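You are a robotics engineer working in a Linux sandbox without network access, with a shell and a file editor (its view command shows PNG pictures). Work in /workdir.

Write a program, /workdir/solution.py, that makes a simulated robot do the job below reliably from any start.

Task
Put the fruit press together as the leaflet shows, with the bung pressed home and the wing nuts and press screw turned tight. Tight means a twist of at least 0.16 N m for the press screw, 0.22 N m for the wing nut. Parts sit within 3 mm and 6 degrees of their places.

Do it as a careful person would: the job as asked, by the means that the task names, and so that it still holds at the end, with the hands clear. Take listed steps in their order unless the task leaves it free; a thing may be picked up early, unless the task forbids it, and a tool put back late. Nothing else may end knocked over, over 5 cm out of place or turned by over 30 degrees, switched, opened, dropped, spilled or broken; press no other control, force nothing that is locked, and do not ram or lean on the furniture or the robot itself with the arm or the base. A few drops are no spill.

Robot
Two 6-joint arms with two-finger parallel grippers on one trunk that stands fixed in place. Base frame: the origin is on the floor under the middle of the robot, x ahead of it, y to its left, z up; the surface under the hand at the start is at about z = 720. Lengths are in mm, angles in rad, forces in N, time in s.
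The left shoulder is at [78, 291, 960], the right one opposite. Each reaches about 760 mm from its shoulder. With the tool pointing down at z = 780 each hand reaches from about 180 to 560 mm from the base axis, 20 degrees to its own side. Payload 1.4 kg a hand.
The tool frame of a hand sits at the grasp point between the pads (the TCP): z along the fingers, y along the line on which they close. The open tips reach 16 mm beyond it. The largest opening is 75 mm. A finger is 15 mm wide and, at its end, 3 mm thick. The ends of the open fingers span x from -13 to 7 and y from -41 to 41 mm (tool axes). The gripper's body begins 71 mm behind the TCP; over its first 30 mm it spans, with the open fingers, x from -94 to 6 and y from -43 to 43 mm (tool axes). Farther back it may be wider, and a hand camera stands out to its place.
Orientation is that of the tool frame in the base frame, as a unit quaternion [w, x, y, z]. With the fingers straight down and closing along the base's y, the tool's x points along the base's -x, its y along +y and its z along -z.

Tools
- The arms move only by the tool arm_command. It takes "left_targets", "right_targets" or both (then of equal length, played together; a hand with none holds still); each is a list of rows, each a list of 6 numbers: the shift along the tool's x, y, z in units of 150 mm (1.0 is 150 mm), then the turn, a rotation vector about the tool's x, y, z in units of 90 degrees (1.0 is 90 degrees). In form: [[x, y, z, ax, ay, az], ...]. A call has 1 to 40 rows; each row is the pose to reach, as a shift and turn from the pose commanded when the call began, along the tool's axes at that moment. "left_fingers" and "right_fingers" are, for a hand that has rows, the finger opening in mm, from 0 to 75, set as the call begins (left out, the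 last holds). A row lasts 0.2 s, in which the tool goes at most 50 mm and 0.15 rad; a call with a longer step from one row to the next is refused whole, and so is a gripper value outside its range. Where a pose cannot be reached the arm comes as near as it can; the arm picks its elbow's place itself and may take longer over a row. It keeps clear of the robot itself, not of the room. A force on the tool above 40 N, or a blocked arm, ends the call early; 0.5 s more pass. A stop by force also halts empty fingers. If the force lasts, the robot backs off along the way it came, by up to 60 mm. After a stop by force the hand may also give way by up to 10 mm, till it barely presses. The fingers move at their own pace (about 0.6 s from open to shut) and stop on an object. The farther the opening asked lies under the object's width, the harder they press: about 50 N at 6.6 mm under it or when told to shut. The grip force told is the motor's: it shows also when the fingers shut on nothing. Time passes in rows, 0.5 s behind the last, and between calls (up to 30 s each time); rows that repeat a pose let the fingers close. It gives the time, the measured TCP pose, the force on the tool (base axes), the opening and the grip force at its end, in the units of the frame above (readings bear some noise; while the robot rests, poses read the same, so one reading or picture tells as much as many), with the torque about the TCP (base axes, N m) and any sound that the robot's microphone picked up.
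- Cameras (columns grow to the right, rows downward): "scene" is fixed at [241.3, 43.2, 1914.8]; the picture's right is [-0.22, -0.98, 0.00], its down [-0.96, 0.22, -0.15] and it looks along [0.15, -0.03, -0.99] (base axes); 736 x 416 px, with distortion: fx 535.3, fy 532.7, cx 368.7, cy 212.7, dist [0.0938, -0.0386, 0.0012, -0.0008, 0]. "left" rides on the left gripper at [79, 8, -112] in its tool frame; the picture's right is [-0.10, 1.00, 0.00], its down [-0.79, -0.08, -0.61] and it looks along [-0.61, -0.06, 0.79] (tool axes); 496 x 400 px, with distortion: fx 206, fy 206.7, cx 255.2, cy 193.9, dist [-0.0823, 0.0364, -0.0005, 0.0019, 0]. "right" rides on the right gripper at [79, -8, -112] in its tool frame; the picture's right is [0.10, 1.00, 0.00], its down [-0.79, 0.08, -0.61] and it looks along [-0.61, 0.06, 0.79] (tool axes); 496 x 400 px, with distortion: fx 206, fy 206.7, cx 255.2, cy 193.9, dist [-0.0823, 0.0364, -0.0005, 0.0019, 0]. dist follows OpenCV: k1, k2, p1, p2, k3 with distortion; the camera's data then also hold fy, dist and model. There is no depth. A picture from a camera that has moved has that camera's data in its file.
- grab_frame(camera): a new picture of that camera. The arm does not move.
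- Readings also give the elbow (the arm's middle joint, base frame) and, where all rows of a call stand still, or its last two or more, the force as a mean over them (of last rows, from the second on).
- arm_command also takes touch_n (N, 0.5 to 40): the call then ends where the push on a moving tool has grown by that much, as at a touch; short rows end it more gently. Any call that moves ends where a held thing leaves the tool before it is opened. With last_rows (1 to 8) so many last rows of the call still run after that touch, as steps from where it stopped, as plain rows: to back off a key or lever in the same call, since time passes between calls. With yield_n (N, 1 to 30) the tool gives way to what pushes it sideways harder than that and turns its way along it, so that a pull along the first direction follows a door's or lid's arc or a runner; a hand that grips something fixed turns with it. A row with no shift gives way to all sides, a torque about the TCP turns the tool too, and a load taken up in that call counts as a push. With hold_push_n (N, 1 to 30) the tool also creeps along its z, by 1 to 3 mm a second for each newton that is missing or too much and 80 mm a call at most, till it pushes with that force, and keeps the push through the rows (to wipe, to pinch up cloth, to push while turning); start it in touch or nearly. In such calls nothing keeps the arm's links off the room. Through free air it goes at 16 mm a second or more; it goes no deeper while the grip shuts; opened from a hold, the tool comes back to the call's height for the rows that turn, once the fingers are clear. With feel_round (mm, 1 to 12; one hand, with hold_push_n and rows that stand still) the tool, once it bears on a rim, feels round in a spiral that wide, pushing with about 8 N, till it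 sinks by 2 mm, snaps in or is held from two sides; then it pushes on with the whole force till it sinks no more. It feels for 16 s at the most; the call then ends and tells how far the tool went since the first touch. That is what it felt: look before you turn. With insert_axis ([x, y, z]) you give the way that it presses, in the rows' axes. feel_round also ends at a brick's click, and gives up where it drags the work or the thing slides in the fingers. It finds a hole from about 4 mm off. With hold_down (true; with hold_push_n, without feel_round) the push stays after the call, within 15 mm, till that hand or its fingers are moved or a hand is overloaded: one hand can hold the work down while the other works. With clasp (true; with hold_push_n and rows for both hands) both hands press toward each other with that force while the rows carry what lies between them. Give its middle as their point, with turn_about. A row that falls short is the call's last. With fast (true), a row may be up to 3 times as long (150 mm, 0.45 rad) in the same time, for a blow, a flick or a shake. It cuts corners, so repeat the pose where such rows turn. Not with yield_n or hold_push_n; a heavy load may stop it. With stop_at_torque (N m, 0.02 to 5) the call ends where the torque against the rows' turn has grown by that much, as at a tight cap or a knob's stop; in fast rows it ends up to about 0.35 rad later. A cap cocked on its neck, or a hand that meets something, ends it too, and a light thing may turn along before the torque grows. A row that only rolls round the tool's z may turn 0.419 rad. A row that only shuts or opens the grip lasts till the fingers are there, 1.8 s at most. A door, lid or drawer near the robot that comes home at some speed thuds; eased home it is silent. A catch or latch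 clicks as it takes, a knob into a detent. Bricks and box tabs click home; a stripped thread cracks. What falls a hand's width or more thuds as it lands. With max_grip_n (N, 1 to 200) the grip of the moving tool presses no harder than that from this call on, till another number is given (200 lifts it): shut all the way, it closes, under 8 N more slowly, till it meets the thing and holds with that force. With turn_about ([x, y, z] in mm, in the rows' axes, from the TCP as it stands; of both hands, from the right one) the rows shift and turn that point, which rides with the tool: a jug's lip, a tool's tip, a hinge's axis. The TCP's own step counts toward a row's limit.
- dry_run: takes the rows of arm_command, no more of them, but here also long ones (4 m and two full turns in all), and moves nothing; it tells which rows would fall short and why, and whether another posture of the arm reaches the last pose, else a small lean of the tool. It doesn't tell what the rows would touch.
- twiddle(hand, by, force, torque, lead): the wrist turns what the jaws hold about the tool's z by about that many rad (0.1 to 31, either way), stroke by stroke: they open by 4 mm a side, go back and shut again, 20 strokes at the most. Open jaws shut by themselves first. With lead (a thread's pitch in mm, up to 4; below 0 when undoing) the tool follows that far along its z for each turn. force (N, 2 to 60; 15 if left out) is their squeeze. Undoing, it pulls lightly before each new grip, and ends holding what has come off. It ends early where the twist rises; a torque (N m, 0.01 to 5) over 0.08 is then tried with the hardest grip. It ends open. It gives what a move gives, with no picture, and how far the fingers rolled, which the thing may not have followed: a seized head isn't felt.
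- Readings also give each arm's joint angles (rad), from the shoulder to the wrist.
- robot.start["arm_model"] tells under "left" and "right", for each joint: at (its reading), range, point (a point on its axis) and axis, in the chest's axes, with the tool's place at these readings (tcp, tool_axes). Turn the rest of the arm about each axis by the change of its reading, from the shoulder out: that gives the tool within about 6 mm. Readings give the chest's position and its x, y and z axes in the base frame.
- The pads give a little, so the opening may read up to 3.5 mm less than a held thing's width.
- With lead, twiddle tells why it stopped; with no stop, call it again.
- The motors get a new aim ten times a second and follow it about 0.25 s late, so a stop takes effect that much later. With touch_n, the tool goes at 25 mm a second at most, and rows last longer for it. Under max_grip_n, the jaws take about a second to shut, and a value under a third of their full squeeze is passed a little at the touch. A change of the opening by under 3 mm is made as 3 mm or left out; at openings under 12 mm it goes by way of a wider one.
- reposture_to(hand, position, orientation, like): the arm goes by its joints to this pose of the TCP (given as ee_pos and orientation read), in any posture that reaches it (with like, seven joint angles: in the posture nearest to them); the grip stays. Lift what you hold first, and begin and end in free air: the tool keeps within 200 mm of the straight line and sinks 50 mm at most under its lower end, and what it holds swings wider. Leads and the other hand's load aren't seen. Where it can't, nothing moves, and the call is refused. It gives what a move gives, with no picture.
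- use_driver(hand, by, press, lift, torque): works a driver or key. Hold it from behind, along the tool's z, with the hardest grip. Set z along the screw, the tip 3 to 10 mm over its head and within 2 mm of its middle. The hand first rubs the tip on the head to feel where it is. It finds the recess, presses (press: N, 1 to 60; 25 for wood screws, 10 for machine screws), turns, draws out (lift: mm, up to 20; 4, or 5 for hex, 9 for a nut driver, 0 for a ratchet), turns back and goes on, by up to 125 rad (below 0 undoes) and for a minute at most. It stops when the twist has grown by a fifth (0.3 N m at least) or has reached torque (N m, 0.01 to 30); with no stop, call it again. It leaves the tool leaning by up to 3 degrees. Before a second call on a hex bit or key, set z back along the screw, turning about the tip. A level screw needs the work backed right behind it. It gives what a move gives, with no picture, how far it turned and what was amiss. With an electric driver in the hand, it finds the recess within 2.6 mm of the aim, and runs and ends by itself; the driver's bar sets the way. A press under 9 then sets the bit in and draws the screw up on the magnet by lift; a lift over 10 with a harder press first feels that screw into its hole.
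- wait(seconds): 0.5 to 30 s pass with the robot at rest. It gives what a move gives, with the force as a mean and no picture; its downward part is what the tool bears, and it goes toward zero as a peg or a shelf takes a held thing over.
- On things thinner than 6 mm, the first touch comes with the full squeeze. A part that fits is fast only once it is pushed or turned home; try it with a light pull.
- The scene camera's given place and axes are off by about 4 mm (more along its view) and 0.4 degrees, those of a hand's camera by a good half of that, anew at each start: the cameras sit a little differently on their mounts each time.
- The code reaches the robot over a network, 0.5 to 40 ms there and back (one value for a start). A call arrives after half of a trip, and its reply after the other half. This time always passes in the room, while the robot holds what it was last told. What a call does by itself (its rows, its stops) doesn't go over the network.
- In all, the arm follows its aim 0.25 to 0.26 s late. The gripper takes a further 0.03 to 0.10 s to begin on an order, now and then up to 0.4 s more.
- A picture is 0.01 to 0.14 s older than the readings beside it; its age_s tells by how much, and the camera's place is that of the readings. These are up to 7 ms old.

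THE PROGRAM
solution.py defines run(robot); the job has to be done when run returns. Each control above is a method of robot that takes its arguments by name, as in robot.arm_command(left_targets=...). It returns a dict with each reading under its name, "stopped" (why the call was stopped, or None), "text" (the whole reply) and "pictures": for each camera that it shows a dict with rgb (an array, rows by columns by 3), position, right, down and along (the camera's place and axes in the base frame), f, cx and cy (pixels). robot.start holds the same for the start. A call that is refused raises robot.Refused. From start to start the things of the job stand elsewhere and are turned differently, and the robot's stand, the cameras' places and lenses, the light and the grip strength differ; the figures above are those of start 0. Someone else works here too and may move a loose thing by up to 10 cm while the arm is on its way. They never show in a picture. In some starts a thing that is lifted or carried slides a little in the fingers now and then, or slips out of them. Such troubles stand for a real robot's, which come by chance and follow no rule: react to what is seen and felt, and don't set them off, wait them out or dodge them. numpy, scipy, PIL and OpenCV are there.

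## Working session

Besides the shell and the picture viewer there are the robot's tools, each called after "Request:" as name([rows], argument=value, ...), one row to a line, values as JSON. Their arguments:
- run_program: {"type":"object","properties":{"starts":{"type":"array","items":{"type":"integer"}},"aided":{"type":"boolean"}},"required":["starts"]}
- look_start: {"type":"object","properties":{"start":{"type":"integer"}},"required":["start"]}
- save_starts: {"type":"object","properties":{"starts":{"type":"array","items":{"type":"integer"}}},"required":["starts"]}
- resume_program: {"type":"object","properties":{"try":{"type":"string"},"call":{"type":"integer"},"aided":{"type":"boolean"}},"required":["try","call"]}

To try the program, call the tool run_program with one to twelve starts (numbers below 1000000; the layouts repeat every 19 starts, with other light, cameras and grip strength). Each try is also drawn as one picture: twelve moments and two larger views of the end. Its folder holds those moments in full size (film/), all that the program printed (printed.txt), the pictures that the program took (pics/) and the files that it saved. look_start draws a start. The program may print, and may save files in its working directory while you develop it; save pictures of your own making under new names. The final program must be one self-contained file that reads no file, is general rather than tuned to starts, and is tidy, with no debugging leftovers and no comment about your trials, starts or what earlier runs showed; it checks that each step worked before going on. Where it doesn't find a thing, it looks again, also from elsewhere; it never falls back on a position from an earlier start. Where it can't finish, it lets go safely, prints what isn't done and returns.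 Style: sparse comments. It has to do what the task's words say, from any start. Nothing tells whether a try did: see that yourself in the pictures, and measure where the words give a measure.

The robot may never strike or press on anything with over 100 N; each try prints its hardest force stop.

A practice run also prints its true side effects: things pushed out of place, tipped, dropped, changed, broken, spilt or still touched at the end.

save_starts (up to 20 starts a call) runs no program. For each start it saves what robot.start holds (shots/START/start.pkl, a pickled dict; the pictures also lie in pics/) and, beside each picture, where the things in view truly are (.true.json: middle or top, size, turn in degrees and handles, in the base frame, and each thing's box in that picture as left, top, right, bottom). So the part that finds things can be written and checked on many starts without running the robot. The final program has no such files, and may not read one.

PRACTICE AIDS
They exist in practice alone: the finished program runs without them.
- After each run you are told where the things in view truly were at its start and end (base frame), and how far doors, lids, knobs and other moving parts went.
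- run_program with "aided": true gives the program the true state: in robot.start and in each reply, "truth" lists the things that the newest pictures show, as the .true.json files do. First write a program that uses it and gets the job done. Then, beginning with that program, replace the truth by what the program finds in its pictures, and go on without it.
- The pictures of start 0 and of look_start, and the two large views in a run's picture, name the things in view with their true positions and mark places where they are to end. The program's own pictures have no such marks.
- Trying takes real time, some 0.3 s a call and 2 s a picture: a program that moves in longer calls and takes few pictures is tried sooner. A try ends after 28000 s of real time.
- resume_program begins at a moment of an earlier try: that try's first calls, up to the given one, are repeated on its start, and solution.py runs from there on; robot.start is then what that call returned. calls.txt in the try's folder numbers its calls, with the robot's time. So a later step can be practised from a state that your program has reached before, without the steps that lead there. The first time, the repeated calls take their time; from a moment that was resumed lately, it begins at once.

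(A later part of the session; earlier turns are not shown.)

```bash
cd /workdir && cat src/d_arm.py; cat src/g_job.py
```

```text
# ---------------------------------------------------------------- the arms

STIFFNESS = np.array([80.0, 80.0, 80.0, 9.5, 9.5, 9.5])
FRICTION = np.radians([0.38, 0.42, 0.42, 0.61, 0.68, 0.65])
# Angles for each N m of load: the friction that it adds, and by how much the motors overbear it.
RUB = np.radians([0.107, 0.107, 0.107, 0.55, 0.8, 0.7])
YIELD = np.radians([0, 0.018, 0.035, 0.05, 0.64, 0])
TRAIL = np.radians([0.2, 0.07, 0.03, 0.04, 0.1, 0.06])
PLAY = np.radians([0, 0, 0, 0.13, 0.12, 0.2])
FLEX = np.radians([0, 0, 0, 0.42, 0, 0])
DROOP = np.radians([0, 0.3, 0.1, 0, 0, 0])
TRUNK = np.array([162.0, 440.0, 935.0])


def finger_balls():
    """x, y, z and radius, with y from the pad."""
    balls = []
    for z in (14.5, 11, 7, 3, -2, -8, -15, -24, -35, -47):
        r = np.interp(-z, [-16, 0, 20, 40, 55], [2.6, 5, 12, 20, 26]) / 2
        far = np.interp(-z, [-16, 0, 18, 35, 48], [-5, -15, -35, -60, -94])
        n = min(int((8 - far) / (2 * r)) + 1, 5)
        balls += [(x, r, z, r) for x in np.linspace(far + r, 8 - r, n)]
    return np.array(balls)


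FINGER = np.r_[finger_balls(), [(x, 17, -68, 15) for x in (-80, -55, -30, -5)]]
PALM = np.array([(x, y, -74, 15) for x in (-80, -55, -30, -5) for y in (-32, -11, 11, 32)]
                + [(-44, 0, z, 33) for z in (-105, -130, -155)])


def camera_pose(picture):
    axes = np.array([picture["right"], picture["down"], picture["along"]]).T
    return pose(Rotation.from_matrix(axes).as_matrix(), picture["position"])


class Mount:
    """The fixed camera's error of place, learnt from what it sees."""

    jitter = spread(0.05, 0.05, 0.05, 0.003, 0.003, 0.003)
    correction = np.eye(4)

    def __init__(self, picture):
        self.side = "scene"
        self.given = camera_pose(picture)
        self.errors, self.tone = np.zeros(6), None
        self.doubt = np.diag(np.r_[4, 4, 6, np.radians([0.3] * 3)] ** 2)

    def camera(self, q, errors):
        return displaced(self.given, errors)


class Arm:
    """An arm with soft joints. Its errors of stand, joints and camera are learnt from its pictures."""

    jitter = spread(0.8, 0.8, 0.8, 0.12, 0.12, 0.12)

    def __init__(self, robot, side):
        self.robot, self.side = robot, side
        self.sign = 1 if side == "left" else -1
        self.chain = Chain(robot.start, side)
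        self.errors, self.doubt = np.radians(-0.75) * np.eye(17)[4], self.first_doubt()
        self.way, self.slack, self.sag = np.zeros(6), np.zeros(6), np.zeros(6)
        self.friction, self.heard = FRICTION.copy(), []
        self.note(robot.start)
        self.aim = self.motors.copy()
        self.lens = inv(self.chain.fk(self.motors)) @ camera_pose(robot.start["pictures"][side])
        x, y, z = self.lens[:3, 3]
        self.stalk = np.array([(s * x, y, z - 9, 8) for s in (0, 0.2, 0.4, 0.6, 0.8)] + [(x + 8, y, z - 9, 17)])
        self.correction = np.eye(4)
        self.cargo, self.held_gap, self.held_at, self.held_as, self.mishaps = None, 0.0, None, None, 0
        self.aligned, self.tone, self.other = False, None, None

    def first_doubt(self):
        """The covariance of the errors. Their shifts of the tool cancel where it stands ahead of the shoulder."""
        ahead, angles = np.array([430.0, 0, -110]), [5, 8, 9, 10]
        levers = self.chain.jacobian(self.chain.ik(pose(pointing(0, 0), self.chain.shoulder + ahead)))[:3]
        sizes = np.r_[2, 2, 2.5, np.radians([0.35, 0.35, 0.35, 0.15, 0.25, 2.4, 1.6, 2.6]), 2, 2, 2, np.radians([0.15] * 3)]
        causes = np.diag(sizes)
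        causes[:3, angles] = -np.c_[np.cross(UP, ahead), levers[:, 3:]] * sizes[angles]
        return causes @ causes.T

    def note(self, reply):
        q = np.array(reply[self.side + "_joint angles"])[JOINTS]
        J, rounding = self.chain.jacobian(q)[:3], reply[self.side + "_ee_pos"] - self.chain.fk(q)[:3, 3]
        self.motors = q + J.T @ np.linalg.solve(J @ J.T + 5e3 * np.eye(3), rounding)
        self.gap, self.squeeze = reply[self.side + "_finger_gap"], reply[self.side + "_gripper_force"]
        self.force = np.array(reply.get(self.side + "_mean force", reply[self.side + "_contact_force"]))
        self.torque = np.array(reply[self.side + "_ft_torque"])
        self.heard += [reply["heard"]] if reply.get("heard") else []

    @property
    def q(self):
        return self.motors - TRAIL * self.slack

    @property
    def pose(self):
        return self.tool(self.q)

    @property
    def foot(self):
        """The middle of the underside of the held thing, in the tool frame."""
        return self.cargo.local[:3, 3]

    def stand(self, errors):
        centre = pose(p=self.chain.shoulder)
        return centre @ nudge(errors[:6]) @ inv(centre)

    def bend(self, q, errors):
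        load = self.chain.loads(q)
        return np.r_[0, errors[6:11]] + DROOP + FLEX * load + PLAY * np.tanh(load / 0.05)

    def camera(self, q, errors):
        return self.stand(errors) @ self.chain.fk(q + self.bend(q, errors)) @ self.lens @ nudge(errors[11:])

    def tool(self, q):
        return self.correction @ self.stand(self.errors) @ self.chain.fk(q + self.bend(q, self.errors))

    def solve(self, goals, exact=True):
        links = self.chain.ik(inv(self.correction @ self.stand(self.errors)) @ goals)
        q = links - np.r_[0, self.errors[6:11]]
        for _ in range(2 * exact):
            q = links - self.bend(q, self.errors)
        return q

    def elbow_room(self, q):
        """How far the elbow is from nearly straight, both as it reads and as it really is."""
        swing, bend = self.chain.hand * q[..., 0], q[..., 2] + self.chain.crook
        farther = (self.errors[0] * np.cos(swing) + self.errors[1] * np.sin(swing)) * (1 / self.chain.links).sum()
        return np.minimum(bend, np.arccos(np.clip(np.cos(bend) + farther, -1, 1))) - 0.18

    def margin(self, q):
        """The least angle left to a joint's end."""
        low, high = self.chain.limits.T
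        return np.minimum(np.minimum(q - low, high - q).min(-1), self.elbow_room(q))

    def hand_balls(self, gap):
        """Balls that fill the hand, in the tool frame, for one or more openings."""
        half = np.asarray(gap, float)[..., None, None] / 2
        finger = FINGER + half * [0, 1, 0, 0]
        fixed = np.broadcast_to(np.r_[PALM, self.stalk], finger.shape[:-2] + (len(PALM) + len(self.stalk), 4))
        return np.concatenate([finger, finger * [1, -1, 1, 1], fixed], -2)

    def link_balls(self, q):
        _, points, axes = self.chain.frames(q)
        shoulder, elbow, wrist, yaw, roll = (points[..., j, :] for j in range(1, 6))
        motor = yaw + 0.8 * axes[..., 4, :] * ((yaw - roll) * axes[..., 4, :]).sum(-1, keepdims=True)
        centres = [a + t * (b - a) for a, b in ((shoulder, elbow), (elbow, wrist)) for t in (0.2, 0.4, 0.6, 0.8, 1)]
        centres = carry(self.stand(self.errors), np.stack(centres + [(wrist + yaw) / 2, motor, roll], -2))
        return np.concatenate([centres, np.full(centres.shape[:-1] + (1,), 42.0)], -1)

    def balls(self, q, gap, tools=None):
        hand = self.hand_balls(gap)
        centres = carry(self.tool(q) if tools is None else tools, hand[..., :3])
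        radii = np.broadcast_to(hand[..., 3:], centres.shape[:-1] + (1,))
        return np.concatenate([np.concatenate([centres, radii], -1), self.link_balls(q)], -2)

    def trunk_room(self, q):
        """How far the hand and the forearm keep from the robot's trunk, as the controller reckons it."""
        balls = np.delete(self.balls(q, self.gap, self.chain.fk(q)), np.s_[-13:-8], -2)
        return ((np.abs(balls[..., :3]) - TRUNK).max(-1) - balls[..., 3]).min(-1)

    def send(self, aims, fingers=None, **options):
        """Plays joint aims as rows."""
        poses, aims = [self.chain.fk(self.aim)], np.clip(aims, *(self.chain.limits + [0.01, -0.01]).T)
        for goal in self.chain.fk(aims):
            step = offset(inv(poses[-1]) @ goal)
            n = int(max(np.linalg.norm(step[:3]) / 48, np.linalg.norm(step[3:]) / 0.145)) + 1
            poses += list(between(poses[-1], goal, np.arange(1, n + 1) / n))
        if fingers is not None:
            options[self.side + "_fingers"] = float(np.clip(fingers, 0, 75))
        for i in range(0, len(poses) - 1, 40):
            rows = offset(inv(poses[i]) @ np.array(poses[i + 1:i + 41])) / np.repeat([150, np.pi / 2], 3)
            try:
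                reply = self.robot.arm_command(**{self.side + "_targets": rows.tolist()}, **options)
            except self.robot.Refused:
                reply = {"stopped": True}
            if reply["stopped"] or any("reach" in key for key in reply):
                self.reset()
                self.other.reset()
                raise Failed("the arm was stopped")
            self.note(reply)
        self.aim = aims[-1]

    def reset(self):
        """A stop drops the aims of both arms. This gives the arm a known aim again, where it is."""
        self.note(self.robot.wait(seconds=0.5))
        self.aim, self.way = self.motors.copy(), np.zeros(6)
        here = self.chain.fk(self.aim)
        with contextlib.suppress(self.robot.Refused):
            self.note(self.robot.reposture_to(
                hand=self.side, position=here[:3, 3].tolist(), like=np.insert(self.aim, 2, 0).tolist(),
                orientation=np.roll(Rotation.from_matrix(here[:3, :3]).as_quat(), 1).tolist()))

    def strain(self, path, point, force):
        """By how much the joints' aims must lead for a point of the tool to bear on something."""
        levers = self.chain.jacobian(path, carry(self.chain.fk(path), [point])[:, 0])
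        return (1e-3 * np.asarray(force)[..., None] * levers[:, :3]).sum(1) / STIFFNESS

    def follow(self, path, push=None, free=True, rest=1, **options):
        """Goes through joint poses, one a row, leading the joints by their friction, the load and the push."""
        path = np.array(path)
        strain = self.strain(path, *push) if push else np.zeros_like(path)
        if self.cargo:
            strain += self.strain(path, carry(self.cargo.local, self.cargo.part.middle), self.cargo.part.weight * UP)
        path, strain = (np.r_[rows, [rows[-1]] * rest] for rows in (path, strain))
        before, loads = self.motors, self.chain.loads(path)
        aims = path + self.sag + strain - YIELD * loads
        leads = self.friction + TRAIL + RUB * np.abs(strain * STIFFNESS - loads)
        for aim, lead, step in zip(aims, leads, np.diff(path, axis=0, prepend=[self.q])):
            self.way = np.clip(self.way + step / 0.001, -1, 1)
            aim += self.way * lead
        recent = np.r_[[self.q], path][-rest - 6:]
        travelled = np.abs(recent[-1] - recent[0]) > 0.015
        self.send(aims, **options)
        self.slack = np.where(travelled, self.way, np.clip(self.slack + (self.motors - before) / TRAIL, -1, 1))
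        dbg_weigh(self, path, travelled, free)
        if free:
            short = np.clip(path[-1] - self.q, -0.015, 0.015) * (np.abs(self.way) > 0.99)
            self.sag = np.clip(0.9 * self.sag + 0.3 * short, -0.012, 0.012)
            self.friction += 0.06 * travelled * self.way * short

    def sweep(self, corners, pace=40.0, **options):
        """Goes through corners in joint space, easing in and out."""
        corners = np.array([self.q, *corners])
        fine = np.vstack([np.linspace(a, b, 12, endpoint=False) for a, b in zip(corners, corners[1:])] + [corners[-1:]])
        poses = self.chain.fk(fine)
        steps = offset(inv(poses[:-1]) @ poses[1:])
        rows = np.maximum(np.linalg.norm(steps[:, :3], axis=1), 300 * np.linalg.norm(steps[:, 3:], axis=1)) / pace
        length = np.r_[0, np.cumsum(rows + 1e-9)]
        n = int(length[-1] + 2.5)
        speed = np.minimum(1, np.minimum((np.arange(n) + 1) / 2, (n - np.arange(n)) / 3.5))
        marks = np.cumsum(speed) / speed.sum() * length[-1]
        self.follow(np.transpose([np.interp(marks, length, joint) for joint in fine.T]), **options)

    def line(self, goal, pace=12.0, **options):
        """Goes straight to the goal, but keeps within reach and off the trunk."""
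        n = 4 + int(6 * np.linalg.norm(displacement(self.pose, goal)[3:]))
        poses = between(self.pose, goal, np.arange(1, n + 1) / n)
        inward = unit((self.chain.shoulder - goal[:3, 3]) * [1, 1, 0])
        for _ in range(80):
            path = self.solve(poses)
            far, near = self.elbow_room(path) < 0.03, self.trunk_room(path) < 0
            if not (far | near).any():
                break
            poses[far, :3, 3] += inward
            poses[near, 0, 3] += 1
        self.sweep(np.clip(path, *self.chain.limits.T), pace, **options)

    def miss(self, goal, point=(0, 0, 0)):
        return carry(goal, point) - carry(self.pose, point)

    def settle(self, goal, within=0.8, point=(0, 0, 0), tries=4, free=True):
        """Creeps on till the point of the tool is where the goal has it."""
        for _ in range(tries):
            error = np.r_[self.miss(goal, point), displacement(self.pose, goal)[3:]] * np.repeat([1, 80], 3)
            if np.linalg.norm(error[:2]) < within and np.abs(error[2:]).max() < 2 * within:
                return
            J = self.chain.jacobian(self.q, carry(self.pose, point)) * np.repeat([1, 80], 3)[:, None]
            options = []
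            for used in itertools.product((False, True), repeat=6):
                step = np.zeros(6)
                step[list(used)] = np.linalg.lstsq(J[:, list(used)], error, rcond=None)[0]
                left = ((error - J @ step) ** 2 @ [1, 1, 0.25, 1, 1, 1]
                        + (0.002 * J[:, list(used)]).T ** 2 @ [1, 1, 0.25, 1, 1, 1] @ np.ones(sum(used)))
                if self.margin(self.q + step) >= min(self.margin(self.q), 0.02):
                    options.append((left, step))
            step = min(options, key=lambda option: option[0])[1]
            if not step.any():
                return
            self.way[step == 0] *= 0.5
            self.follow([self.q + step], free=free, rest=2)

    def relax(self, fingers=None, **options):
        """Takes the spring out of the joints."""
        self.way = np.zeros(6)
        self.send([self.motors + self.sag - YIELD * self.chain.loads(self.q)] * 2, fingers, **options)

    def fingers(self, opening, **options):
        self.send([self.aim], opening, **options)


# ---------------------------------------------------------------- looking and moving

# Tool place, heading and tilt of the left hand's first looks; the right hand's are their mirror image.
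SURVEY = (((340, 400, 1000), 0, 0), ((470, 330, 1010), -25, 22), ((340, 150, 1000), 20, 0),
          ((420, 60, 1010), -15, 28), ((330, 60, 990), -75, 5))
PARK = ((230, 520, 1010), 10, 5)


class Hands:
    def __init__(self, robot):
        self.robot = robot
        self.left, self.right = self.arms = [Arm(robot, side) for side in ("left", "right")]
        self.left.other, self.right.other = self.right, self.left
        self.scene = Mount(robot.start["pictures"]["scene"])
< truncated lines 298-323 >
... at is None:
            return view
        given, place, before, results = view.pose, at.local, at.pose, []
        seated = at.rides(self.base)
        loose = spread(0.7, 0.7, 0.2, az=0.6) if seated else spread(2, 2, 0.2, az=150 / at.part.size)
        movers = {} if at is self.base else {at: loose}
        press = room.family(self.base)
        shown = list(dict.fromkeys(press + room.family(at)))
        for coarse in (False, True):
            view.pose, at.local = given, place
            if coarse and seated:
                room.swivel(view, shown, 1.5)
            elif coarse:
                room.choose([view], at, pose(p=grid(span(5, 1), span(5, 1), span(2, 1))) @ before, 1.0)
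                level = shift(z=before[2, 3] - at.pose[2, 3])
                view.pose = level @ view.pose
                at.put(level @ at.pose, at.holder)
            room.adjust([view], movers, press, reaches=(3.5, 2.5, 1.5))
            results.append((np.prod(room.agreement([view], *shown)), view.pose, at.local))
        _, view.pose, at.local = max(results, key=lambda result: result[0])
        if seated:
            view.pose, at.local = before @ inv(at.pose) @ view.pose, place
        arm.correction = view.pose @ inv(given) @ arm.correction
        dbg("  camera", (arm.pose - inv(arm.correction) @ arm.pose)[:3, 3], np.degrees(angle_axis(arm.correction[:3, :3])), results[0][0], results[1][0], movers and at)
        return view

    def posture(self, arm, place, yaw, tilt):
        return arm.chain.ik(pose(pointing(arm.sign * yaw, tilt), np.multiply(place, [1, arm.sign, 1])))

    def park(self, arm):
        q = self.posture(arm, *PARK)
        if np.abs(arm.q - q).max() > 0.1:
            arm.sweep(self.planner.route(arm, q, arm.gap))

    def travel(self, arm, q, fingers=None):
        if arm.margin(q) < -0.05:
            raise Failed("the place is out of reach")
        self.park(arm.other)
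        arm.correction = np.eye(4)
        arm.sweep(self.planner.route(arm, q, max(arm.gap, fingers or 0)), fingers=fingers, rest=2)

    def find_lens(self, arm, shots):
        """Learns how the camera sits on the hand from where it shows the open fingers."""
        room, views = Room([]), [copy.copy(view) for view in shots]
        fingers = room.add(make_fingers(), np.eye(4))
        for view in views:
            view.pose, view.balls = arm.lens, view.balls[:0]
        room.choose(views, fingers, pose(p=grid(span(7, 1), span(7, 1), span(12, 2)) @ arm.lens[:3, :3].T), 1.0)
        room.adjust(views, {fingers: spread(3, 3, 3)}, reaches=(2.5, 1.5, 1.5))
        dbg("lens", arm, offset(inv(fingers.pose @ arm.lens) @ arm.lens)[:3], *room.agreement(views, fingers))
        if room.agreement(views, fingers)[0] > 0.6:
            left = spread_about(inv(arm.lens), np.eye(4), x=0.35, y=0.35, z=0.35, ax=0.18, ay=0.18, az=0.18)
            arm.errors[11:], arm.doubt[11:, 11:] = offset(inv(fingers.pose @ arm.lens) @ arm.lens), left @ left.T

    def tour(self, arm, lean):
        """Pictures of the whole table by the hand's camera."""
        shots = []
        for place, yaw, tilt in SURVEY:
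            arm.sweep([self.posture(arm, place, yaw + lean, tilt + abs(lean) / 2)], fingers=75, rest=2)
            shots.append(self.snap(arm))
        self.find_lens(arm, shots)
        arm.tone = np.median([view.table_tone() for view in shots], 0) - 0.1
        arm.sweep([self.posture(arm, (380, 300, 1030), 0, 15), self.posture(arm, *PARK)])
        return shots

    def survey(self):
        """Finds all things, and with them the errors of the arms and cameras."""
        room = self.room
        views = [self.view(self.robot.start["pictures"]["scene"])]
        for arm in self.arms:
            arm.sweep([self.posture(arm, *PARK)])
        views.append(self.snap())
        self.scene.tone = views[-1].table_tone()
        large = [self.base, self.rack, self.cage, self.beam, self.ram, self.strainer, self.block]
        for lean in (0, 20, -20):
            shots = {arm: self.tour(arm, lean) for arm in self.arms}
            for least in (0.42, 0.42, 0.36, 0.3):
                for thing in large:
                    if not thing.found:
                        room.search(views, thing, least=least)
                for arm in self.arms:
                    views += self.align(arm, shots[arm], views, [thing for thing in large if thing.found])
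                if all(thing.found for thing in large) and (least < 0.4 or not any(shots.values())):
                    break
            if self.base.found and all(arm.aligned for arm in self.arms):
                break
        else:
            raise Failed("the press was not found")
        x, y, yaw = grid(span(7, 1.2), span(7, 1.2), span(3, 1)).T
        room.choose(views, self.base, self.base.pose @ pose(rz(yaw), np.c_[x, y, 0 * x]), 1.0)
        room.area = WORK_AREA[:2] + around(self.base.middle, 510)[2:]
        self.find_leaflet(views)
        for thing in large:
            if thing is not self.base and not (thing.found and room.search(views, thing, around(thing.middle, 75))):
                room.search(views, thing)
        self.calibrate(views, [thing for thing in large if thing.found])
        sides = [self.base.pose @ pose(rz(yaw)) for yaw in (0, 180)]
        self.base.put(min(sides, key=lambda M: room.shade(views, carry(M, [DRAIN, 0, FLOOR - 2]))))
        for thing in (*self.nuts, self.bung):
            room.search(views, thing, least=0.33)
        dbg("SURVEY", self)
        with contextlib.suppress(Failed):
            self.find(views)

    def find_leaflet(self, views):
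        middle = self.base.pose[:2, 3] + [190, 150]
        self.leaflet.put(on_table(*middle))
        for half, step, blur in (((130, 260, 18), (14, 14, 4.5), 3.0), ((14, 14, 4), (3, 3, 1), 1.0)):
            x, y, yaw = grid(*map(span, half, step)).T
            poses = self.leaflet.pose @ pose(rz(yaw), np.c_[x, y, 0 * x])
            self.room.choose(self.room.best_views(views, carry(self.leaflet.pose, [50, 0, 110]), 20, 2) + views[1:2],
                             self.leaflet, poses, blur)
        self.room.adjust(views, {self.leaflet: spread(5, 5, az=2)})
        dbg("leaflet", self.leaflet, self.room.agreement(views, self.leaflet))

    def align(self, arm, shots, views, things):
        """Takes from shots those that can be laid over the things, and returns them."""
        room, good, merits = self.room, [], {}
        marks = [member for thing in things for member in room.family(thing)]
        for view in sorted(shots, key=lambda view: -len(room.outline(view, marks)[0])):
            guide = good or [other for other in views if other.mount is arm]
            errors, doubt = arm.errors, arm.doubt
            if guide:
                room.adjust(guide, {}, marks, reaches=(1.5,), learn=True)
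            view.pose = arm.camera(view.q, arm.errors)
            arm.errors, arm.doubt = errors, doubt
            room.swivel(view, marks, 3.5 if guide else 8.0)
            room.adjust([view], {}, marks, reaches=(5, 4, 3, 2))
            fits, counts = np.transpose([room.agreement([view], thing) for thing in things])
            merits[view] = fits @ counts / (counts.sum() + 30)
            dbg("  align", arm.side, merits[view], fits, counts)
            good = [other for other in merits if merits[other] > max(0.42, 0.8 * max(merits.values()))]
        shots[:] = [view for view in shots if view not in good]
        arm.aligned |= bool(good)
        if arm.aligned:
            room.adjust(views + good, {thing: spread(5, 5, 0.3, az=2) for thing in things}, marks)
        return good

    def calibrate(self, views, things):
        """Fits things, arms and cameras to the views. Those that fit badly are laid over anew, or left out."""
        room, movers = self.room, {thing: spread(5, 5, 0.3, az=2) for thing in things}
        for again in (True, False):
            room.adjust(views, movers, things, reaches=(4, 3, 2, 1.5))
            for arm in self.arms:
                fits = {view: room.agreement([view], *things)[0] for view in views if view.mount is arm}
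                poor = [view for view in fits if fits[view] < 0.7 * max(fits.values())]
                dbg("  fits", arm, np.array(list(fits.values())), len(poor))
                views[:] = [view for view in views if view not in poor]
                if poor and again:
                    views += self.align(arm, poor, views, things)
        room.adjust(views, movers, reaches=(3, 2, 2, 1.5), learn=True)

    def vantage(self, point, distances, apart_from=None, arms=None):
        """Takes a hand to where its camera sees the point well, and returns that arm."""
        options, probes = [], point + np.r_[at_height(ngon(12, 5), 3), [6 * UP]]
        things = [thing for thing in self.room.known() if np.linalg.norm(thing.middle - point) > 5]
        yaw, tilt, distance = grid(np.arange(-160, 161, 20), np.arange(-45, 46, 10), distances).T
        for arm in arms or self.arms:
            tools = pose(pointing(yaw, tilt), point) @ pose(p=-arm.lens[:3, 3] - np.outer(distance, [-0.25, 0, 0.97]))
            stack = arm.solve(tools, exact=False)
            cost = distance / 60 + np.abs(tilt + 10) / 30 + 0.2 * np.abs(stack - arm.q).sum(1)
            usable = arm.margin(stack) > 0.22
            eyes = (tools @ arm.lens)[:, :3, 3]
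            options += [(cost[k], arm, stack[k], eyes[k]) for k in np.flatnonzero(usable)]
        options = [(price + 1.5 * self.room.hidden(eye, probes, things).sum(), arm, q) for price, arm, q, eye in options
                   if apart_from is None or np.linalg.norm(eye - apart_from) > 80]
        for price, arm, q in sorted(options, key=lambda option: option[0]):
            if price < 11 and self.planner.clearance(arm, q, arm.gap) > 20:
                self.travel(arm, q)
                return arm
        return None

    def lost(self):
        """The things without a place that have not been looked for since."""
        return [thing for thing in self.room.things if thing.local is None and not thing.sought]

    def need(self, thing):
        if not thing.found:
            raise Failed(f"the {thing.part.name} was not found")

    def find(self, earlier=()):
        """Looks for the things without a place, from one side after another. Doubtful finds are the last resort."""
        refuted, doubtful = [], []
        for view in self.lookouts(earlier) if self.lost() else ():
            for thing in self.lost():
                if self.discover(view, thing, refuted):
                    place, merit = thing.middle, self.room.merit([view], thing)
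                    dbg("FIND?", thing, merit)
                    borne_out = self.confirm(view, thing)
                    if borne_out is None and place[0] > WORK_AREA[0]:
                        doubtful.append((merit, thing, thing.local, thing.holder))
                    if not borne_out:
                        refuted.append(place)
                        thing.local = thing.holder = None
                dbg("FIND", thing)
            dbg_view(self.room, view)
            if not self.lost():
                return
        for _, thing, local, holder in sorted(doubtful, key=lambda find: -find[0]):
            if thing.local is None:
                thing.local, thing.holder = local, holder
        for thing in self.lost():
            thing.sought = True

    def discover(self, view, thing, refuted):
        """Looks for a thing in a picture: in its last place, close by, anywhere on the table, and on other things."""
        room = self.room
        if thing.last_seen is None:
            return room.search([view], thing, WORK_AREA, TABLE, 0.45, refuted)
        thing.local, thing.holder = thing.last_place
        if thing.found and any(np.linalg.norm(thing.middle - place) < 5 for place in refuted):
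            thing.local = thing.holder = None
        if thing.found and thing.holder:
            if thing.part.pitch:
                room.choose([view], thing, thing.pose @ pose(rz(np.arange(0, 180, 5))), 1.0)
            room.adjust([view], {thing: spread(2, 2, 1, az=2)})
            if thing.part.broad and room.agreement([view], thing)[1] > 70:
                room.grope([view], thing)
            if room.evidence(view, thing, 0) > 0.55:
                return True
            thing.local = thing.holder = None
        if any(room.search([view], thing, area, TABLE, least, refuted)
               for area, least in ((around(thing.last_seen, 140), 0.36), (WORK_AREA, 0.45))):
            return True
        if not thing.part.slim:
            return room.search([view], thing, around(thing.last_seen, 140), TABLE + 18, 0.5, refuted, askew=True)
        ledges = [(self.base, FLOOR, 85), (self.rack, 29, 85), (self.beam, 15.5, 115)]
        return any(room.search([view], thing, around(ledge.middle, half), ledge.pose[2, 3] + height, 0.45, refuted)
                   for ledge, height, half in ledges[:3 if thing.part.small else 1] if ledge.found)

    def confirm(self, view, thing):
        """Tells whether a second, closer look bears out a thing that was found; None if there can be no such look."""
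        arm = self.vantage(thing.middle, np.array([140, 190, 250, 310]) + thing.part.size, view.eye)
        if arm is None:
            return None
        view = self.look(arm, thing.holder)
        dbg_view(self.room, view)
        if thing.holder:
            return self.room.evidence(view, thing) > 0.4
        return self.room.reconsider(view, thing, 0.33)

    def lookouts(self, earlier):
        """Pictures from where the hands are, from above, and then of what is still unseen of the table."""
        room, (x0, x1, y0, y1) = self.room, self.room.area
        cells = at_height(grid(np.arange(x0 + 40, x1, 15), np.arange(y0 + 30, y1, 15)), TABLE + 10)
        cells[np.linalg.norm((cells - self.base.middle)[:, :2], axis=1) < 90, 2] += FLOOR
        cells = cells[room.clearance(np.c_[cells, 0 * cells[:, 0]][:, None], room.known(), floor=False) > 6]
        wanted = np.ones(len(cells))
        for thing in self.lost():
            if thing.last_seen is not None:
                wanted += 30 * np.exp(-(np.linalg.norm((cells - thing.last_seen)[:, :2], axis=1) / 130) ** 4)
        near = np.linalg.norm(cells[:, None] - cells, axis=2) < 60

        def seen(view):
            wanted[(np.linalg.norm(cells - view.eye, axis=1) < 480) & ~room.covered(view, cells)] *= 0.25
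            return view

        for view in earlier:
            seen(view)
        for arm in [] if earlier else sorted(self.arms, key=lambda arm: arm.pose[2, 3]) + [None]:
            yield self.look(arm)
        for _ in range(16):
            centre = np.argmax(wanted * (near @ wanted))
            wanted[centre] = 0
            arm = self.vantage(cells[centre], (200, 260, 330))
            if arm:
                yield seen(self.look(arm))
            else:
                wanted[near[centre]] *= 0.5
```

```bash
cd /workdir && cat src/e_vision.py
```

```text
# ---------------------------------------------------------------- pictures

# Brightness, red to green and green to blue, as logarithms against the table: middle and spread.
COLOURS = {
    "steel": ((0.55, -0.145, -0.15), (0.5, 0.06, 0.06)),
    "brown": ((-0.7, 0.22, 0.2), (0.4, 0.09, 0.14)),
    "wood": ((-0.1, 0.17, 0.34), (0.5, 0.08, 0.11)),
    "red": ((-0.4, 0.8, 0.0), (0.9, 0.35, 0.2)),
    "black": ((-0.7, -0.11, -0.12), (0.45, 0.07, 0.07)),
    "brass": ((0.2, 0.06, 0.55), (0.9, 0.09, 0.22)),
    "cream": ((0.85, -0.12, -0.02), (0.35, 0.06, 0.07)),
}
WORK_AREA = (240.0, 770.0, -560.0, 620.0)


def around(point, half):
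    return point[0] - half, point[0] + half, point[1] - half, point[1] + half


class View:
    def __init__(self, picture, mount, q, balls):
        self.mount, self.q, self.balls, self.correction = mount, q, balls, mount.correction
        self.pose = self.camera(mount.errors)
        self.focal = np.array([picture["f"], picture.get("fy", picture["f"])])
        self.centre = np.array([picture["cx"], picture["cy"]], float)
        self.dist = np.array(picture.get("dist", np.zeros(5)), float)
        self.rgb = cv2.GaussianBlur(picture["rgb"].astype(np.float32), (0, 0), 0.6)
        self.root = np.sqrt(self.rgb + 10)
        self.size = np.array(self.rgb.shape[1::-1])
        self.maps = {}

    def camera(self, errors):
        return self.correction @ self.mount.camera(self.q, errors)

    @property
    def eye(self):
        return self.pose[:3, 3]

    def project(self, points):
        local = (points - self.eye) @ self.pose[:3, :3]
        depth = np.maximum(local[..., 2], 1e-3)
        x, y = (np.clip(local[..., i] / depth, -2, 2) for i in (0, 1))
        k1, k2, p1, p2, k3 = self.dist
        r = x * x + y * y
        g = np.maximum(1 + r * (k1 + r * (k2 + r * k3)), 0.7) + 2 * (p1 * y + p2 * x)
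        return np.stack([x * g + p2 * r, y * g + p1 * r], -1) * self.focal + self.centre

    def inside(self, uv, border=3):
        return ((uv > border) & (uv < self.size - 1 - border)).all(-1)

    def open_to(self, points):
        """Which points are in the picture and not behind an arm."""
        clear = self.inside(self.project(points))
        balls = carry(self.pose, self.balls[:, :3]) - self.eye
        clear[clear] = ~pierced(points[clear] - self.eye, balls, self.balls[:, 3]).any(1)
        return clear

    def sample(self, image, uv, method=cv2.INTER_LINEAR):
        uv = uv.astype(np.float32)
        return np.concatenate([cv2.remap(image, uv[i:i + 30000], None, method) for i in range(0, len(uv), 30000)])

    def pixel_size(self, point):
        return np.linalg.norm(point - self.eye) / self.focal[0]

    def table_tone(self):
        table = at_height(grid(np.arange(290, 660, 15), np.arange(-400, 500, 15)), TABLE)
        return np.median(np.log(self.sample(self.rgb, self.project(table[self.open_to(table)])[None])[0] + 8), 0)

    def colour(self, name):
        """How much each pixel looks like the colour, 0 to 1."""
        if "tone" not in self.maps:
            logs = np.log(self.rgb + 8) - self.mount.tone
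            self.maps["tone"] = logs @ np.float32([[1 / 3, 1, 0], [1 / 3, -1, 1], [1 / 3, 0, -1]])
        if name not in self.maps:
            middle, width = np.float32(COLOURS[name])
            self.maps[name] = np.exp(-0.25 * (((self.maps["tone"] - middle) / width) ** 2).sum(2) ** 1.5)
        return self.maps[name]

    def grain(self, blur):
        """The direction of the edge at each pixel, as a vector at twice its angle."""
        if blur not in self.maps:
            gx, gy = (cv2.Sobel(self.root, -1, i, 1 - i) / 8 for i in (1, 0))
            tensor = np.dstack([(gx * gx - gy * gy).sum(2), 2 * (gx * gy).sum(2), (gx * gx + gy * gy).sum(2)])
            tensor /= tensor[..., 2:] + 0.12
            self.maps[blur] = cv2.GaussianBlur(tensor[..., :2], (0, 0), blur)
        return self.maps[blur]

    def normals(self, points, tangents):
        along = unit(self.project(points + 0.5 * tangents) - self.project(points))
        return along[..., ::-1] * [-1, 1]

    def support(self, points, normals, blur):
        """Summed agreement of the picture with each set of edge points."""
        grain = self.sample(self.grain(blur), self.project(points).reshape(-1, points.shape[-2], 2))
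        nx, ny = np.moveaxis(normals, -1, 0)
        grain = grain.reshape(points.shape[:-1] + (2,))
        return (grain[..., 0] * (nx * nx - ny * ny) + grain[..., 1] * 2 * nx * ny).sum(-1)

    def match(self, uv, normals, reach):
        """How far along its normal the nearest clear edge lies from each point, and how clear it is."""
        steps = np.arange(-reach - 1.5, reach + 1.51, 0.5)
        lines = uv[:, None] + normals[:, None] * steps[:, None]
        along = normals[:, None, ::-1] * [1, -1]
        profile = sum(self.sample(self.root, lines + k * along, cv2.INTER_CUBIC) for k in (-1, 0, 1)) / 3
        slope = np.linalg.norm(profile[:, 2:] - profile[:, :-2], axis=2)
        peak = (slope[:, 1:-1] >= slope[:, 2:]) & (slope[:, 1:-1] > slope[:, :-2])
        merit = peak * np.minimum(slope[:, 1:-1], 1.5) * np.exp(-(steps[2:-2] / reach) ** 2)
        i, j = np.arange(len(uv)), merit.argmax(1) + 1
        a, b, c = slope[i, j - 1], slope[i, j], slope[i, j + 1]
        fine = np.clip(0.25 * (a - c) / np.minimum(a - 2 * b + c, -1e-6), -0.5, 0.5)
        return steps[j + 1] + fine, peak.any(1) * np.clip((b - 0.15) / 0.5, 0, 1)


class Room:
    """What stands where, and the fitting of that to pictures."""

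    def __init__(self, arms):
        self.arms, self.things, self.area = arms, [], WORK_AREA

    def add(self, part, local=None, holder=None):
        self.things.append(Thing(part, local, holder))
        return self.things[-1]

    def known(self):
        return [thing for thing in self.things if thing.found]

    def hidden(self, eye, points, things):
        hidden = np.zeros(len(points), bool)
        if things:
            poses = np.array([thing.pose for thing in things])
            middles = carry(poses, [[thing.part.middle] for thing in things])[:, 0]
            near = pierced(points - eye, middles - eye, np.array([thing.part.size for thing in things]))
            for thing, M, rays in zip(things, inv(poses), near.T):
                rays = rays & ~hidden
                if rays.any():
                    hidden[rays] = thing.part.hides(carry(M, eye), carry(M, points[rays]))
        return hidden

    def covered(self, view, points, things=None):
        covered = ~view.open_to(points)
        covered[~covered] = self.hidden(view.eye, points[~covered], self.known() if things is None else things)
        return covered

    def outline(self, view, things):
        """The edge points of things that the view shows, their directions and whose they are."""
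        points, tangents, owners = [np.zeros((0, 3))], [np.zeros((0, 3))], [np.zeros(0, int)]
        for k, thing in enumerate(things):
            M = thing.pose
            p, t = thing.part.edges(carry(inv(M), view.eye))
            points.append(carry(M, p))
            tangents.append(t @ M[:3, :3].T)
            owners.append(np.full(len(p), k))
        points, tangents, owners = np.vstack(points), np.vstack(tangents), np.concatenate(owners)
        shown = ~self.covered(view, points) & (np.abs((unit(points - view.eye) * tangents).sum(1)) < 0.985)
        return points[shown], tangents[shown], owners[shown]

    def family(self, thing):
        return [other for other in self.known() if other.rides(thing)]

    def agreement(self, views, *things):
        """How well the views bear the things out, 0 to 1, and how many edge points they show of them."""
        hits, count = 0.0, 0
        for view in views:
            points, tangents, _ = self.outline(view, things)
            if len(points):
                normals = view.normals(points, tangents)
                gap, weight = view.match(view.project(points), normals, 1.5)
                grain = view.sample(view.grain(0.5), view.project(points)[None])[0]
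                lined_up = (grain * np.c_[normals[:, 0] ** 2 - normals[:, 1] ** 2, 2 * normals.prod(1)]).sum(1)
                clear = (weight > 0.05) & (lined_up > 0.5 * np.linalg.norm(grain, axis=1))
                hits += clear @ np.exp(-(gap / 0.9) ** 4)
                count += len(points)
        return hits / (count + 3), count

    def hues(self, views, thing, spots, screens):
        """For each spot of the thing that the screens leave in sight, how much it has the thing's colour."""
        values, spots = [], carry(thing.pose, spots)
        for view in views if len(spots) else []:
            shown = spots[~self.covered(view, spots, screens)]
            if len(shown):
                values += list(view.sample(view.colour(thing.part.colour), view.project(shown)[None])[0])
        return np.array(values)

    def tint(self, views, thing):
        values = self.hues(views, thing, thing.part.spots, [other for other in self.known() if other is not thing])
        return values.sum() / (len(values) + 1)

    def shade(self, views, point):
        """How bright a small spot is against the surface round it, as a logarithm."""
        probes, ratios = point + at_height(np.r_[ngon(2, 4), ngon(10, 8)], 0), [0.0]
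        for view in views:
            if view.open_to(probes).all():
                light = np.log(view.sample(view.rgb, view.project(probes)[None])[0].mean(1) + 8)
                ratios.append(light[:4].mean() - np.median(light[4:]))
        return np.mean(ratios)

    def adjust(self, views, movers, marks=(), reaches=(3, 2, 1.5), learn=False):
        """Fits the movers (thing: spread) to the views. With marks, things that stay, it fits the cameras too."""
        things = [t for t in self.known() if t in marks or any(t.rides(mover) for mover in movers)]
        cameras = learn or bool(marks)
        mounts = list(dict.fromkeys(view.mount for view in views)) if cameras else []
        bases = {**movers, **{m: np.linalg.cholesky(m.doubt) for m in mounts},
                 **{view: view.mount.jitter for view in views if cameras}}
        ends = np.cumsum([basis.shape[1] for basis in bases.values()])
        slot = {key: slice(end - basis.shape[1], end) for (key, basis), end in zip(bases.items(), ends)}
        x, first = np.zeros(ends[-1]), {thing: thing.pose for thing in movers}
        links = {view: np.zeros((6, len(x))) for view in views}
        given = {view: view.camera(view.mount.errors) for view in views}
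        for view in views if cameras else []:
            probes = [view.camera(view.mount.errors + 0.01 * d) for d in bases[view.mount].T]
            links[view][:, slot[view.mount]] = 100 * displacement(given[view], np.array(probes)).T
            links[view][:, slot[view]] = bases[view]
        if cameras:
            stack = np.vstack([links[view] / np.repeat([1, 0.003], 3)[:, None] for view in views])
            moved = np.concatenate([displacement(given[view], view.pose) / np.repeat([1, 0.003], 3) for view in views])
            x = np.linalg.solve(stack.T @ stack + 1e-3 * np.eye(len(x)), stack.T @ moved)

        def apply():
            for thing, basis in movers.items():
                thing.put(displaced(first[thing], basis @ x[slot[thing]]), thing.holder)
            for view in views if cameras else []:
                errors = view.mount.errors + bases[view.mount] @ x[slot[view.mount]]
                view.pose = displaced(view.camera(errors), bases[view] @ x[slot[view]])

        information = np.eye(len(x))
        for reach in reaches:
            found = {}
            for view in views:
                points, tangents, owners = self.outline(view, things)
                if len(points):
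                    uv, normals = view.project(points), view.normals(points, tangents)
                    gap, weight = view.match(uv, normals, reach)
                    local = inv(np.array([t.pose for t in things]))[owners] @ np.c_[points, np.ones(len(uv))][..., None]
                    found[view] = local, owners, uv + normals * gap[:, None], normals, weight
            for _ in range(2):
                information, pull = np.eye(len(x)), -x
                poses = np.array([thing.pose for thing in things])
                for view, (local, owners, target, normals, weight) in found.items():
                    points = (poses[owners] @ local)[:, :3, 0]
                    uv = view.project(points)
                    gap = ((target - uv) * normals).sum(1)
                    rate = np.stack([((view.project(points + d) - uv) * normals).sum(1) for d in 0.1 * np.eye(3)], 1) * 10
                    J = -np.c_[rate, np.cross(points - view.eye, rate)] @ links[view]
                    for thing, basis in movers.items():
                        own = np.array([t.rides(thing) for t in things])[owners]
                        J[own, slot[thing]] = np.c_[rate, np.cross(points - thing.pose[:3, 3], rate)][own] @ basis
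                    w = weight / (1 + (gap / (0.3 * reach)) ** 2) ** 2 / 0.6 ** 2
                    information = information + J.T @ (J * w[:, None])
                    pull = pull + J.T @ (w * gap)
                x = x + np.linalg.solve(information, pull)
                apply()
        doubt = np.linalg.inv(information)
        for mount in mounts if learn else []:
            mount.errors = mount.errors + bases[mount] @ x[slot[mount]]
            mount.doubt = bases[mount] @ doubt[slot[mount], slot[mount]] @ bases[mount].T

    def swivel(self, view, things, limit):
        """Turns the view's camera, by up to limit degrees, to where it best shows the things."""
        for half, step, blur in ((limit, 0.9, 2.5), (1.0, 0.33, 1.0)):
            points, tangents, _ = self.outline(view, things)
            if len(points) < 30:
                return
            thin = len(points) // 160 + 1
            points, tangents = points[::thin], tangents[::thin]
            spins = turn(np.radians(grid(span(half, step), span(half, step), span(half, 2 * step))) @ view.pose[:3, :3].T)
            scores = view.support((points - view.eye) @ spins + view.eye, view.normals(points, tangents), blur)
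            view.pose = pose(spins[scores.argmax()] @ view.pose[:3, :3], view.eye)

    def choose(self, views, thing, poses, blur, head_start=0.0):
        """Puts the thing at the one of these poses that the views bear out best. The first may have a head start."""
        moves, scores = poses @ inv(thing.pose), np.r_[head_start, np.zeros(len(poses) - 1)]
        for view in views:
            points, tangents, _ = self.outline(view, self.family(thing))
            if len(points) > 5:
                thin = len(points) // 100 + 1
                for i in range(0, len(poses), 1500):
                    M = moves[i:i + 1500]
                    moved = carry(M, points[::thin])
                    normals = view.normals(moved, tangents[::thin] @ np.swapaxes(M[:, :3, :3], 1, 2))
                    scores[i:i + 1500] += view.support(moved, normals, blur)
        if scores.any():
            thing.put(poses[scores.argmax()], thing.holder)

    def best_views(self, views, point, size, n=3):
        """The views that show the place most closely."""
        probes = point + np.r_[at_height(ngon(0.6 * size, 6), 0), [12 * UP]]
        merits = [(~self.covered(view, probes)).mean() ** 2 / view.pixel_size(point) for view in views]
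        return [views[i] for i in np.argsort(merits)[::-1][:n] if merits[i] > 0]

    def silhouette(self, view, things):
        mask = np.zeros(view.rgb.shape[:2], np.uint8)
        for thing in things:
            for solid in thing.part.solids:
                corners = carry(thing.pose, solid)
                if ((corners - view.eye) @ view.pose[:3, 2]).min() > 20:
                    cv2.fillConvexPoly(mask, cv2.convexHull(np.int32(view.project(corners).round())), 1)
        return mask

    def vacant(self, view):
        """The pixels that show none of the known things."""
        return np.float32(1 - cv2.dilate(self.silhouette(view, self.known()), np.ones((3, 3))))

    def spill(self, view, thing):
        """How much the thing's colour goes on beyond its outline."""
        gaps = cv2.distanceTransform(1 - self.silhouette(view, [thing]), cv2.DIST_L2, 3)
        pixel = view.pixel_size(thing.middle)
        band = (gaps > 1.5 + 2 / pixel) & (gaps < 3 + 9 / pixel) & (self.vacant(view) > 0)
        return view.colour(thing.part.colour)[band].sum() / (band.sum() + 10)

    def hints(self, views, thing, area, level):
        """Places in the area where the colours suggest the thing, best first, each with a way to lie."""
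        (x0, y0), (x1, y1) = np.maximum(area, self.area)[::2], np.minimum(area, self.area)[1::2]
        step = 1.5 if thing.part.small else 3.0
        xs, ys = np.arange(x0, max(x1, x0 + 20), step), np.arange(y0, max(y1, y0 + 20), step)
        places, hints = grid(xs, ys), []
        masks = [self.vacant(view) if level == TABLE else np.ones_like(view.rgb[..., 0]) for view in views]
        for rest, period, faces in thing.part.rests:
            total, weights = 0.0, 5e-2
            for face, (view, mask) in itertools.product(np.atleast_1d(faces), zip(views, masks)):
                points = at_height(places, level + face)
                coarse = points.reshape(len(xs), len(ys), 3)[2::4, 2::4]
                shown = np.float32(view.open_to(coarse.reshape(-1, 3))).reshape(coarse.shape[:2])
                if shown.any():
                    uv = view.project(points).reshape(len(xs), len(ys), 2)
                    weight = cv2.resize(shown, uv.shape[1::-1]) * view.sample(mask, uv) / view.pixel_size(points.mean(0))
                    total, weights = total + weight * view.sample(view.colour(thing.part.colour), uv), weights + weight
            if np.ndim(total) == 0:
                break
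            plan, best = np.float32(total / weights), np.zeros((len(xs), len(ys)), np.float32)
            half = int(thing.part.size / step) + 8
            for yaw in np.arange(0, period or 1, 15):
                mask = np.zeros((2 * half + 1,) * 2, np.uint8)
                for solid in thing.part.solids:
                    corners = carry(pose(rz(yaw)) @ rest, solid)[:, 1::-1] / step + half
                    cv2.fillConvexPoly(mask, cv2.convexHull(np.int32(corners.round())), 1)
                ring = cv2.dilate(mask, np.ones((11, 11))) - cv2.dilate(mask, np.ones((3, 3)))
                best = np.maximum(best, cv2.filter2D(plan, -1, np.float32(mask / mask.sum() - 0.8 * ring / ring.sum())))
            peaks = np.flatnonzero((best == cv2.dilate(best, np.ones((13, 13)))) & (best > 0.06))
            hints += [(best.flat[i], places[i], rest, period) for i in peaks]
        return [hint[1:] for hint in sorted(hints, key=lambda hint: -hint[0])]

    def try_at(self, views, thing, place, rest, period, level, half):
        """Tries all turns and small shifts of the thing about a place, and leaves it at the best."""
        pixel = min(view.pixel_size(np.r_[place, level]) for view in views)
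        step = max(1.5 * pixel, half / 5)
        shifts = at_height(grid(span(half, step), span(half, step)), 0)
        turns = span(15, min(15, np.degrees(1.5 * step / thing.part.size))) if period else np.zeros(1)
        best = (-np.inf,)
        for yaw in np.arange(0, period or 1, 30):
            thing.put(pose(rz(yaw), (*place, level)) @ rest)
            centre, scores, count = np.r_[place, level], 0.0, 15
            for view in views:
                points, tangents, _ = self.outline(view, self.family(thing))
                if len(points):
                    thin = len(points) // 120 + 1
                    spun = (points[::thin] - centre) @ np.swapaxes(rz(turns), 1, 2) + centre
                    normals = view.normals(spun, tangents[::thin] @ np.swapaxes(rz(turns), 1, 2))
                    scores = scores + view.support(spun[:, None] + shifts[:, None], normals[:, None], 1.0)
                    count += spun.shape[1]
            if count > 15 and scores.max() / count > best[0]:
                i, j = np.unravel_index(scores.argmax(), scores.shape)
                best = scores.max() / count, pose(rz(yaw + turns[i]), centre + shifts[j]) @ rest
        if len(best) > 1:
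            thing.put(best[1])

    def merit(self, views, thing):
        fit, count = self.agreement(views, thing)
        colour = self.tint(views, thing) - (2 * self.spill(views[0], thing) if thing.part.slim else 0)
        return fit * np.clip(0.5 + colour / 0.4, 0, 1) * min(1.0, count / 50 if len(views) > 1 else count / 25)

    def evidence(self, view, thing, unseen=1.0):
        """How well edges and colour bear the thing out, if the view shows enough of it."""
        fit, count = self.agreement([view], thing)
        return fit + min(self.tint([view], thing), 0.2) if count > 15 else unseen

    def absent(self, view, thing):
        """Whether the view plainly shows the thing's place without it."""
        others, place = [other for other in self.known() if not other.rides(thing)], thing.local
        if self.covered(view, carry(thing.pose, thing.part.spots), others).mean() > 0.3 or self.tint([view], thing) > 0.08:
            return False
        fit = self.agreement([view], thing)[0]
        self.adjust([view], {thing: spread(3, 3, 1, az=3)}, reaches=(6, 4, 2))
        fit, thing.local = max(fit, self.agreement([view], thing)[0] - 0.1), place
        return fit < 0.2

    def refine(self, views, thing, reaches=(3, 2, 1.5)):
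        """Fits a thing that rests on something level, also in the turns that look alike, and tells how well it fits."""
        freedom = np.c_[spread(4, 4, 0.4, az=8), spread_about(thing.pose, thing.pose, az=5 * thing.part.small)]
        self.adjust(views, {thing: freedom}, reaches=reaches)
        first, floor, results = thing.pose, thing.corners[:, 2].min(), []
        shifts = pose(p=at_height(grid(span(5, 1), span(5, 1)), 0))
        for other in [None] + [np.eye(4)] * thing.part.small + thing.part.alike:
            if other is not None:
                thing.put(first @ other, thing.holder)
                if thing.corners[:, 2].min() < floor - 1:
                    continue
                if thing.part.small:
                    self.choose(views, thing, shifts @ thing.pose, 1.0)
                self.adjust(views, {thing: freedom}, reaches=reaches)
            fit, count = self.agreement(views, thing)
            signs = self.hues(views, thing, thing.part.telltale, self.known()) - 0.3
            stays = other is None or np.trace(other) > 3.99
            results.append(((fit - 0.3) * count + 8 * signs.sum() + 30 * self.tint(views, thing) + 5 * stays, thing.local))
        dbg("  alike", np.array([result[0] for result in results])) if thing.part.alike else None
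        thing.local = max(results, key=lambda result: result[0])[1]
        merit, M = self.merit(views, thing), thing.pose
        if thing.part.pitch and slant(M) > 45:
            # A nut that has rolled onto one wing is gripped as if it lay level.
            thing.put(M @ pose(rz(-np.degrees(np.arctan(M[2, 0] / M[2, 1])))), thing.holder)
        return merit

    def grope(self, views, thing):
        """Fits a thing that may lie askew, on top of something. It stays as it is unless that fits clearly better."""
        rng, first = np.random.default_rng(0), shift(z=4) @ thing.pose
        results = [(1.2 * self.merit(views, thing), thing.local)]
        for _ in range(4):
            thing.put(first, thing.holder)
            for size, blur in ((1, 3.0), (0.5, 2.0), (0.25, 1.0)):
                moves = rng.normal(0, size, (1500, 6)) @ spread(6, 6, 7, 7, 7, 5)
                self.choose(views, thing, displaced(thing.pose, moves), blur)
            self.adjust(views, {thing: spread(2, 2, 2, 2, 2, 2)}, reaches=(4, 3, 2, 1.5))
            if thing.corners[:, 2].min() > TABLE - 3:
                results.append((self.merit(views, thing), thing.local))
        thing.local = max(results, key=lambda result: result[0])[1]

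    def search(self, views, thing, area=WORK_AREA, level=TABLE, least=0.42, shun=(), askew=False):
        """Looks for the thing, unless it is borne out best where it is. If it isn't found, it keeps no place."""
        best, known = (least, None), thing.pose if thing.found else None
        thing.local = thing.holder = None
        taken = self.known()
        hints = [hint for hint in self.hints(views, thing, area, level)
                 if (askew or self.room_at(np.r_[hint[0], level + 5], taken) > 0)
                 and all(np.linalg.norm(hint[0] - place[:2]) > 15 for place in shun)]
        for hint in [None] * (known is not None) + hints[:3 + 2 * len(thing.part.rests)]:
            if best[0] > 0.62 and (len(thing.part.rests) == 1 or np.linalg.norm(hint[0] - best[1][:2, 3]) > 25):
                continue
            thing.local = None
            near = self.best_views(views, np.r_[hint[0] if hint else known[:2, 3], level + 15], thing.part.size)
            if not near:
                continue
            if hint:
                place, half = hint[0], 6 + thing.part.size / 8
                for wider in (1,) if thing.part.small else (2.2, 1):
                    self.try_at(near, thing, place, *hint[1:], level, wider * half)
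                    place = (thing.pose @ inv(hint[1]))[:2, 3]
            else:
                thing.put(known)
            if askew:
                self.grope(near, thing)
            merit = self.refine(near, thing) + 0.03 * (hint is None)
            dbg("  try", thing, merit)
            afloat = thing.part.slim and level > TABLE and self.room_at(np.r_[thing.middle[:2], level - 3], taken) >= 0
            sunk = self.room_at(carry(thing.pose, thing.part.spots), taken) <= (-3 if askew else -1.5)
            if merit > best[0] and not afloat and not sunk:
                best = merit, thing.pose
        thing.local = best[1]
        return thing.found

    def reconsider(self, view, thing, least):
        """Looks for a loose thing anew, in all its ways to lie, where it is taken to be."""
        level, place = thing.corners[:, 2].min(), thing.local
        area, askew = around(thing.middle, 30 + thing.part.size / 2), not thing.part.slim and slant(thing.pose) > 1
        if not self.search([view], thing, area, level if level > TABLE + 8 else TABLE, least, askew=askew):
            thing.local = place
            return False
        return True

    def room_at(self, points, things):
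        points = np.atleast_2d(points)
        return self.clearance(np.c_[points, np.zeros(len(points))], things, floor=False)

    def clearance(self, balls, things, cap=40.0, floor=True):
        """The least distance of each set of balls from the things and the table."""
        flat = balls.reshape(-1, 4)
        gaps = np.minimum(flat[:, 2] - flat[:, 3] - TABLE, cap) if floor else np.full(len(flat), cap, float)
        for thing in things:
            reach = thing.part.size + cap + flat[:, 3]
            near = np.flatnonzero(((flat[:, :3] - thing.middle) ** 2).sum(1) < reach ** 2)
            for frame, (hx, hy, hz, corner, wall) in thing.part.bulk if len(near) else []:
                x, y, z = (np.abs(carry(inv(thing.pose @ frame), flat[near, :3])) - [hx - corner, hy - corner, hz]).T
                side = np.hypot(np.maximum(x, 0), np.maximum(y, 0)) + np.minimum(np.maximum(x, y), 0) - corner
                side = np.maximum(side, -side - wall)
                gap = np.hypot(np.maximum(side, 0), np.maximum(z, 0)) + np.minimum(np.maximum(side, z), 0)
                gaps[near] = np.minimum(gaps[near], gap - flat[near, 3])
        return gaps.reshape(balls.shape[:-1]).min(-1)
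```

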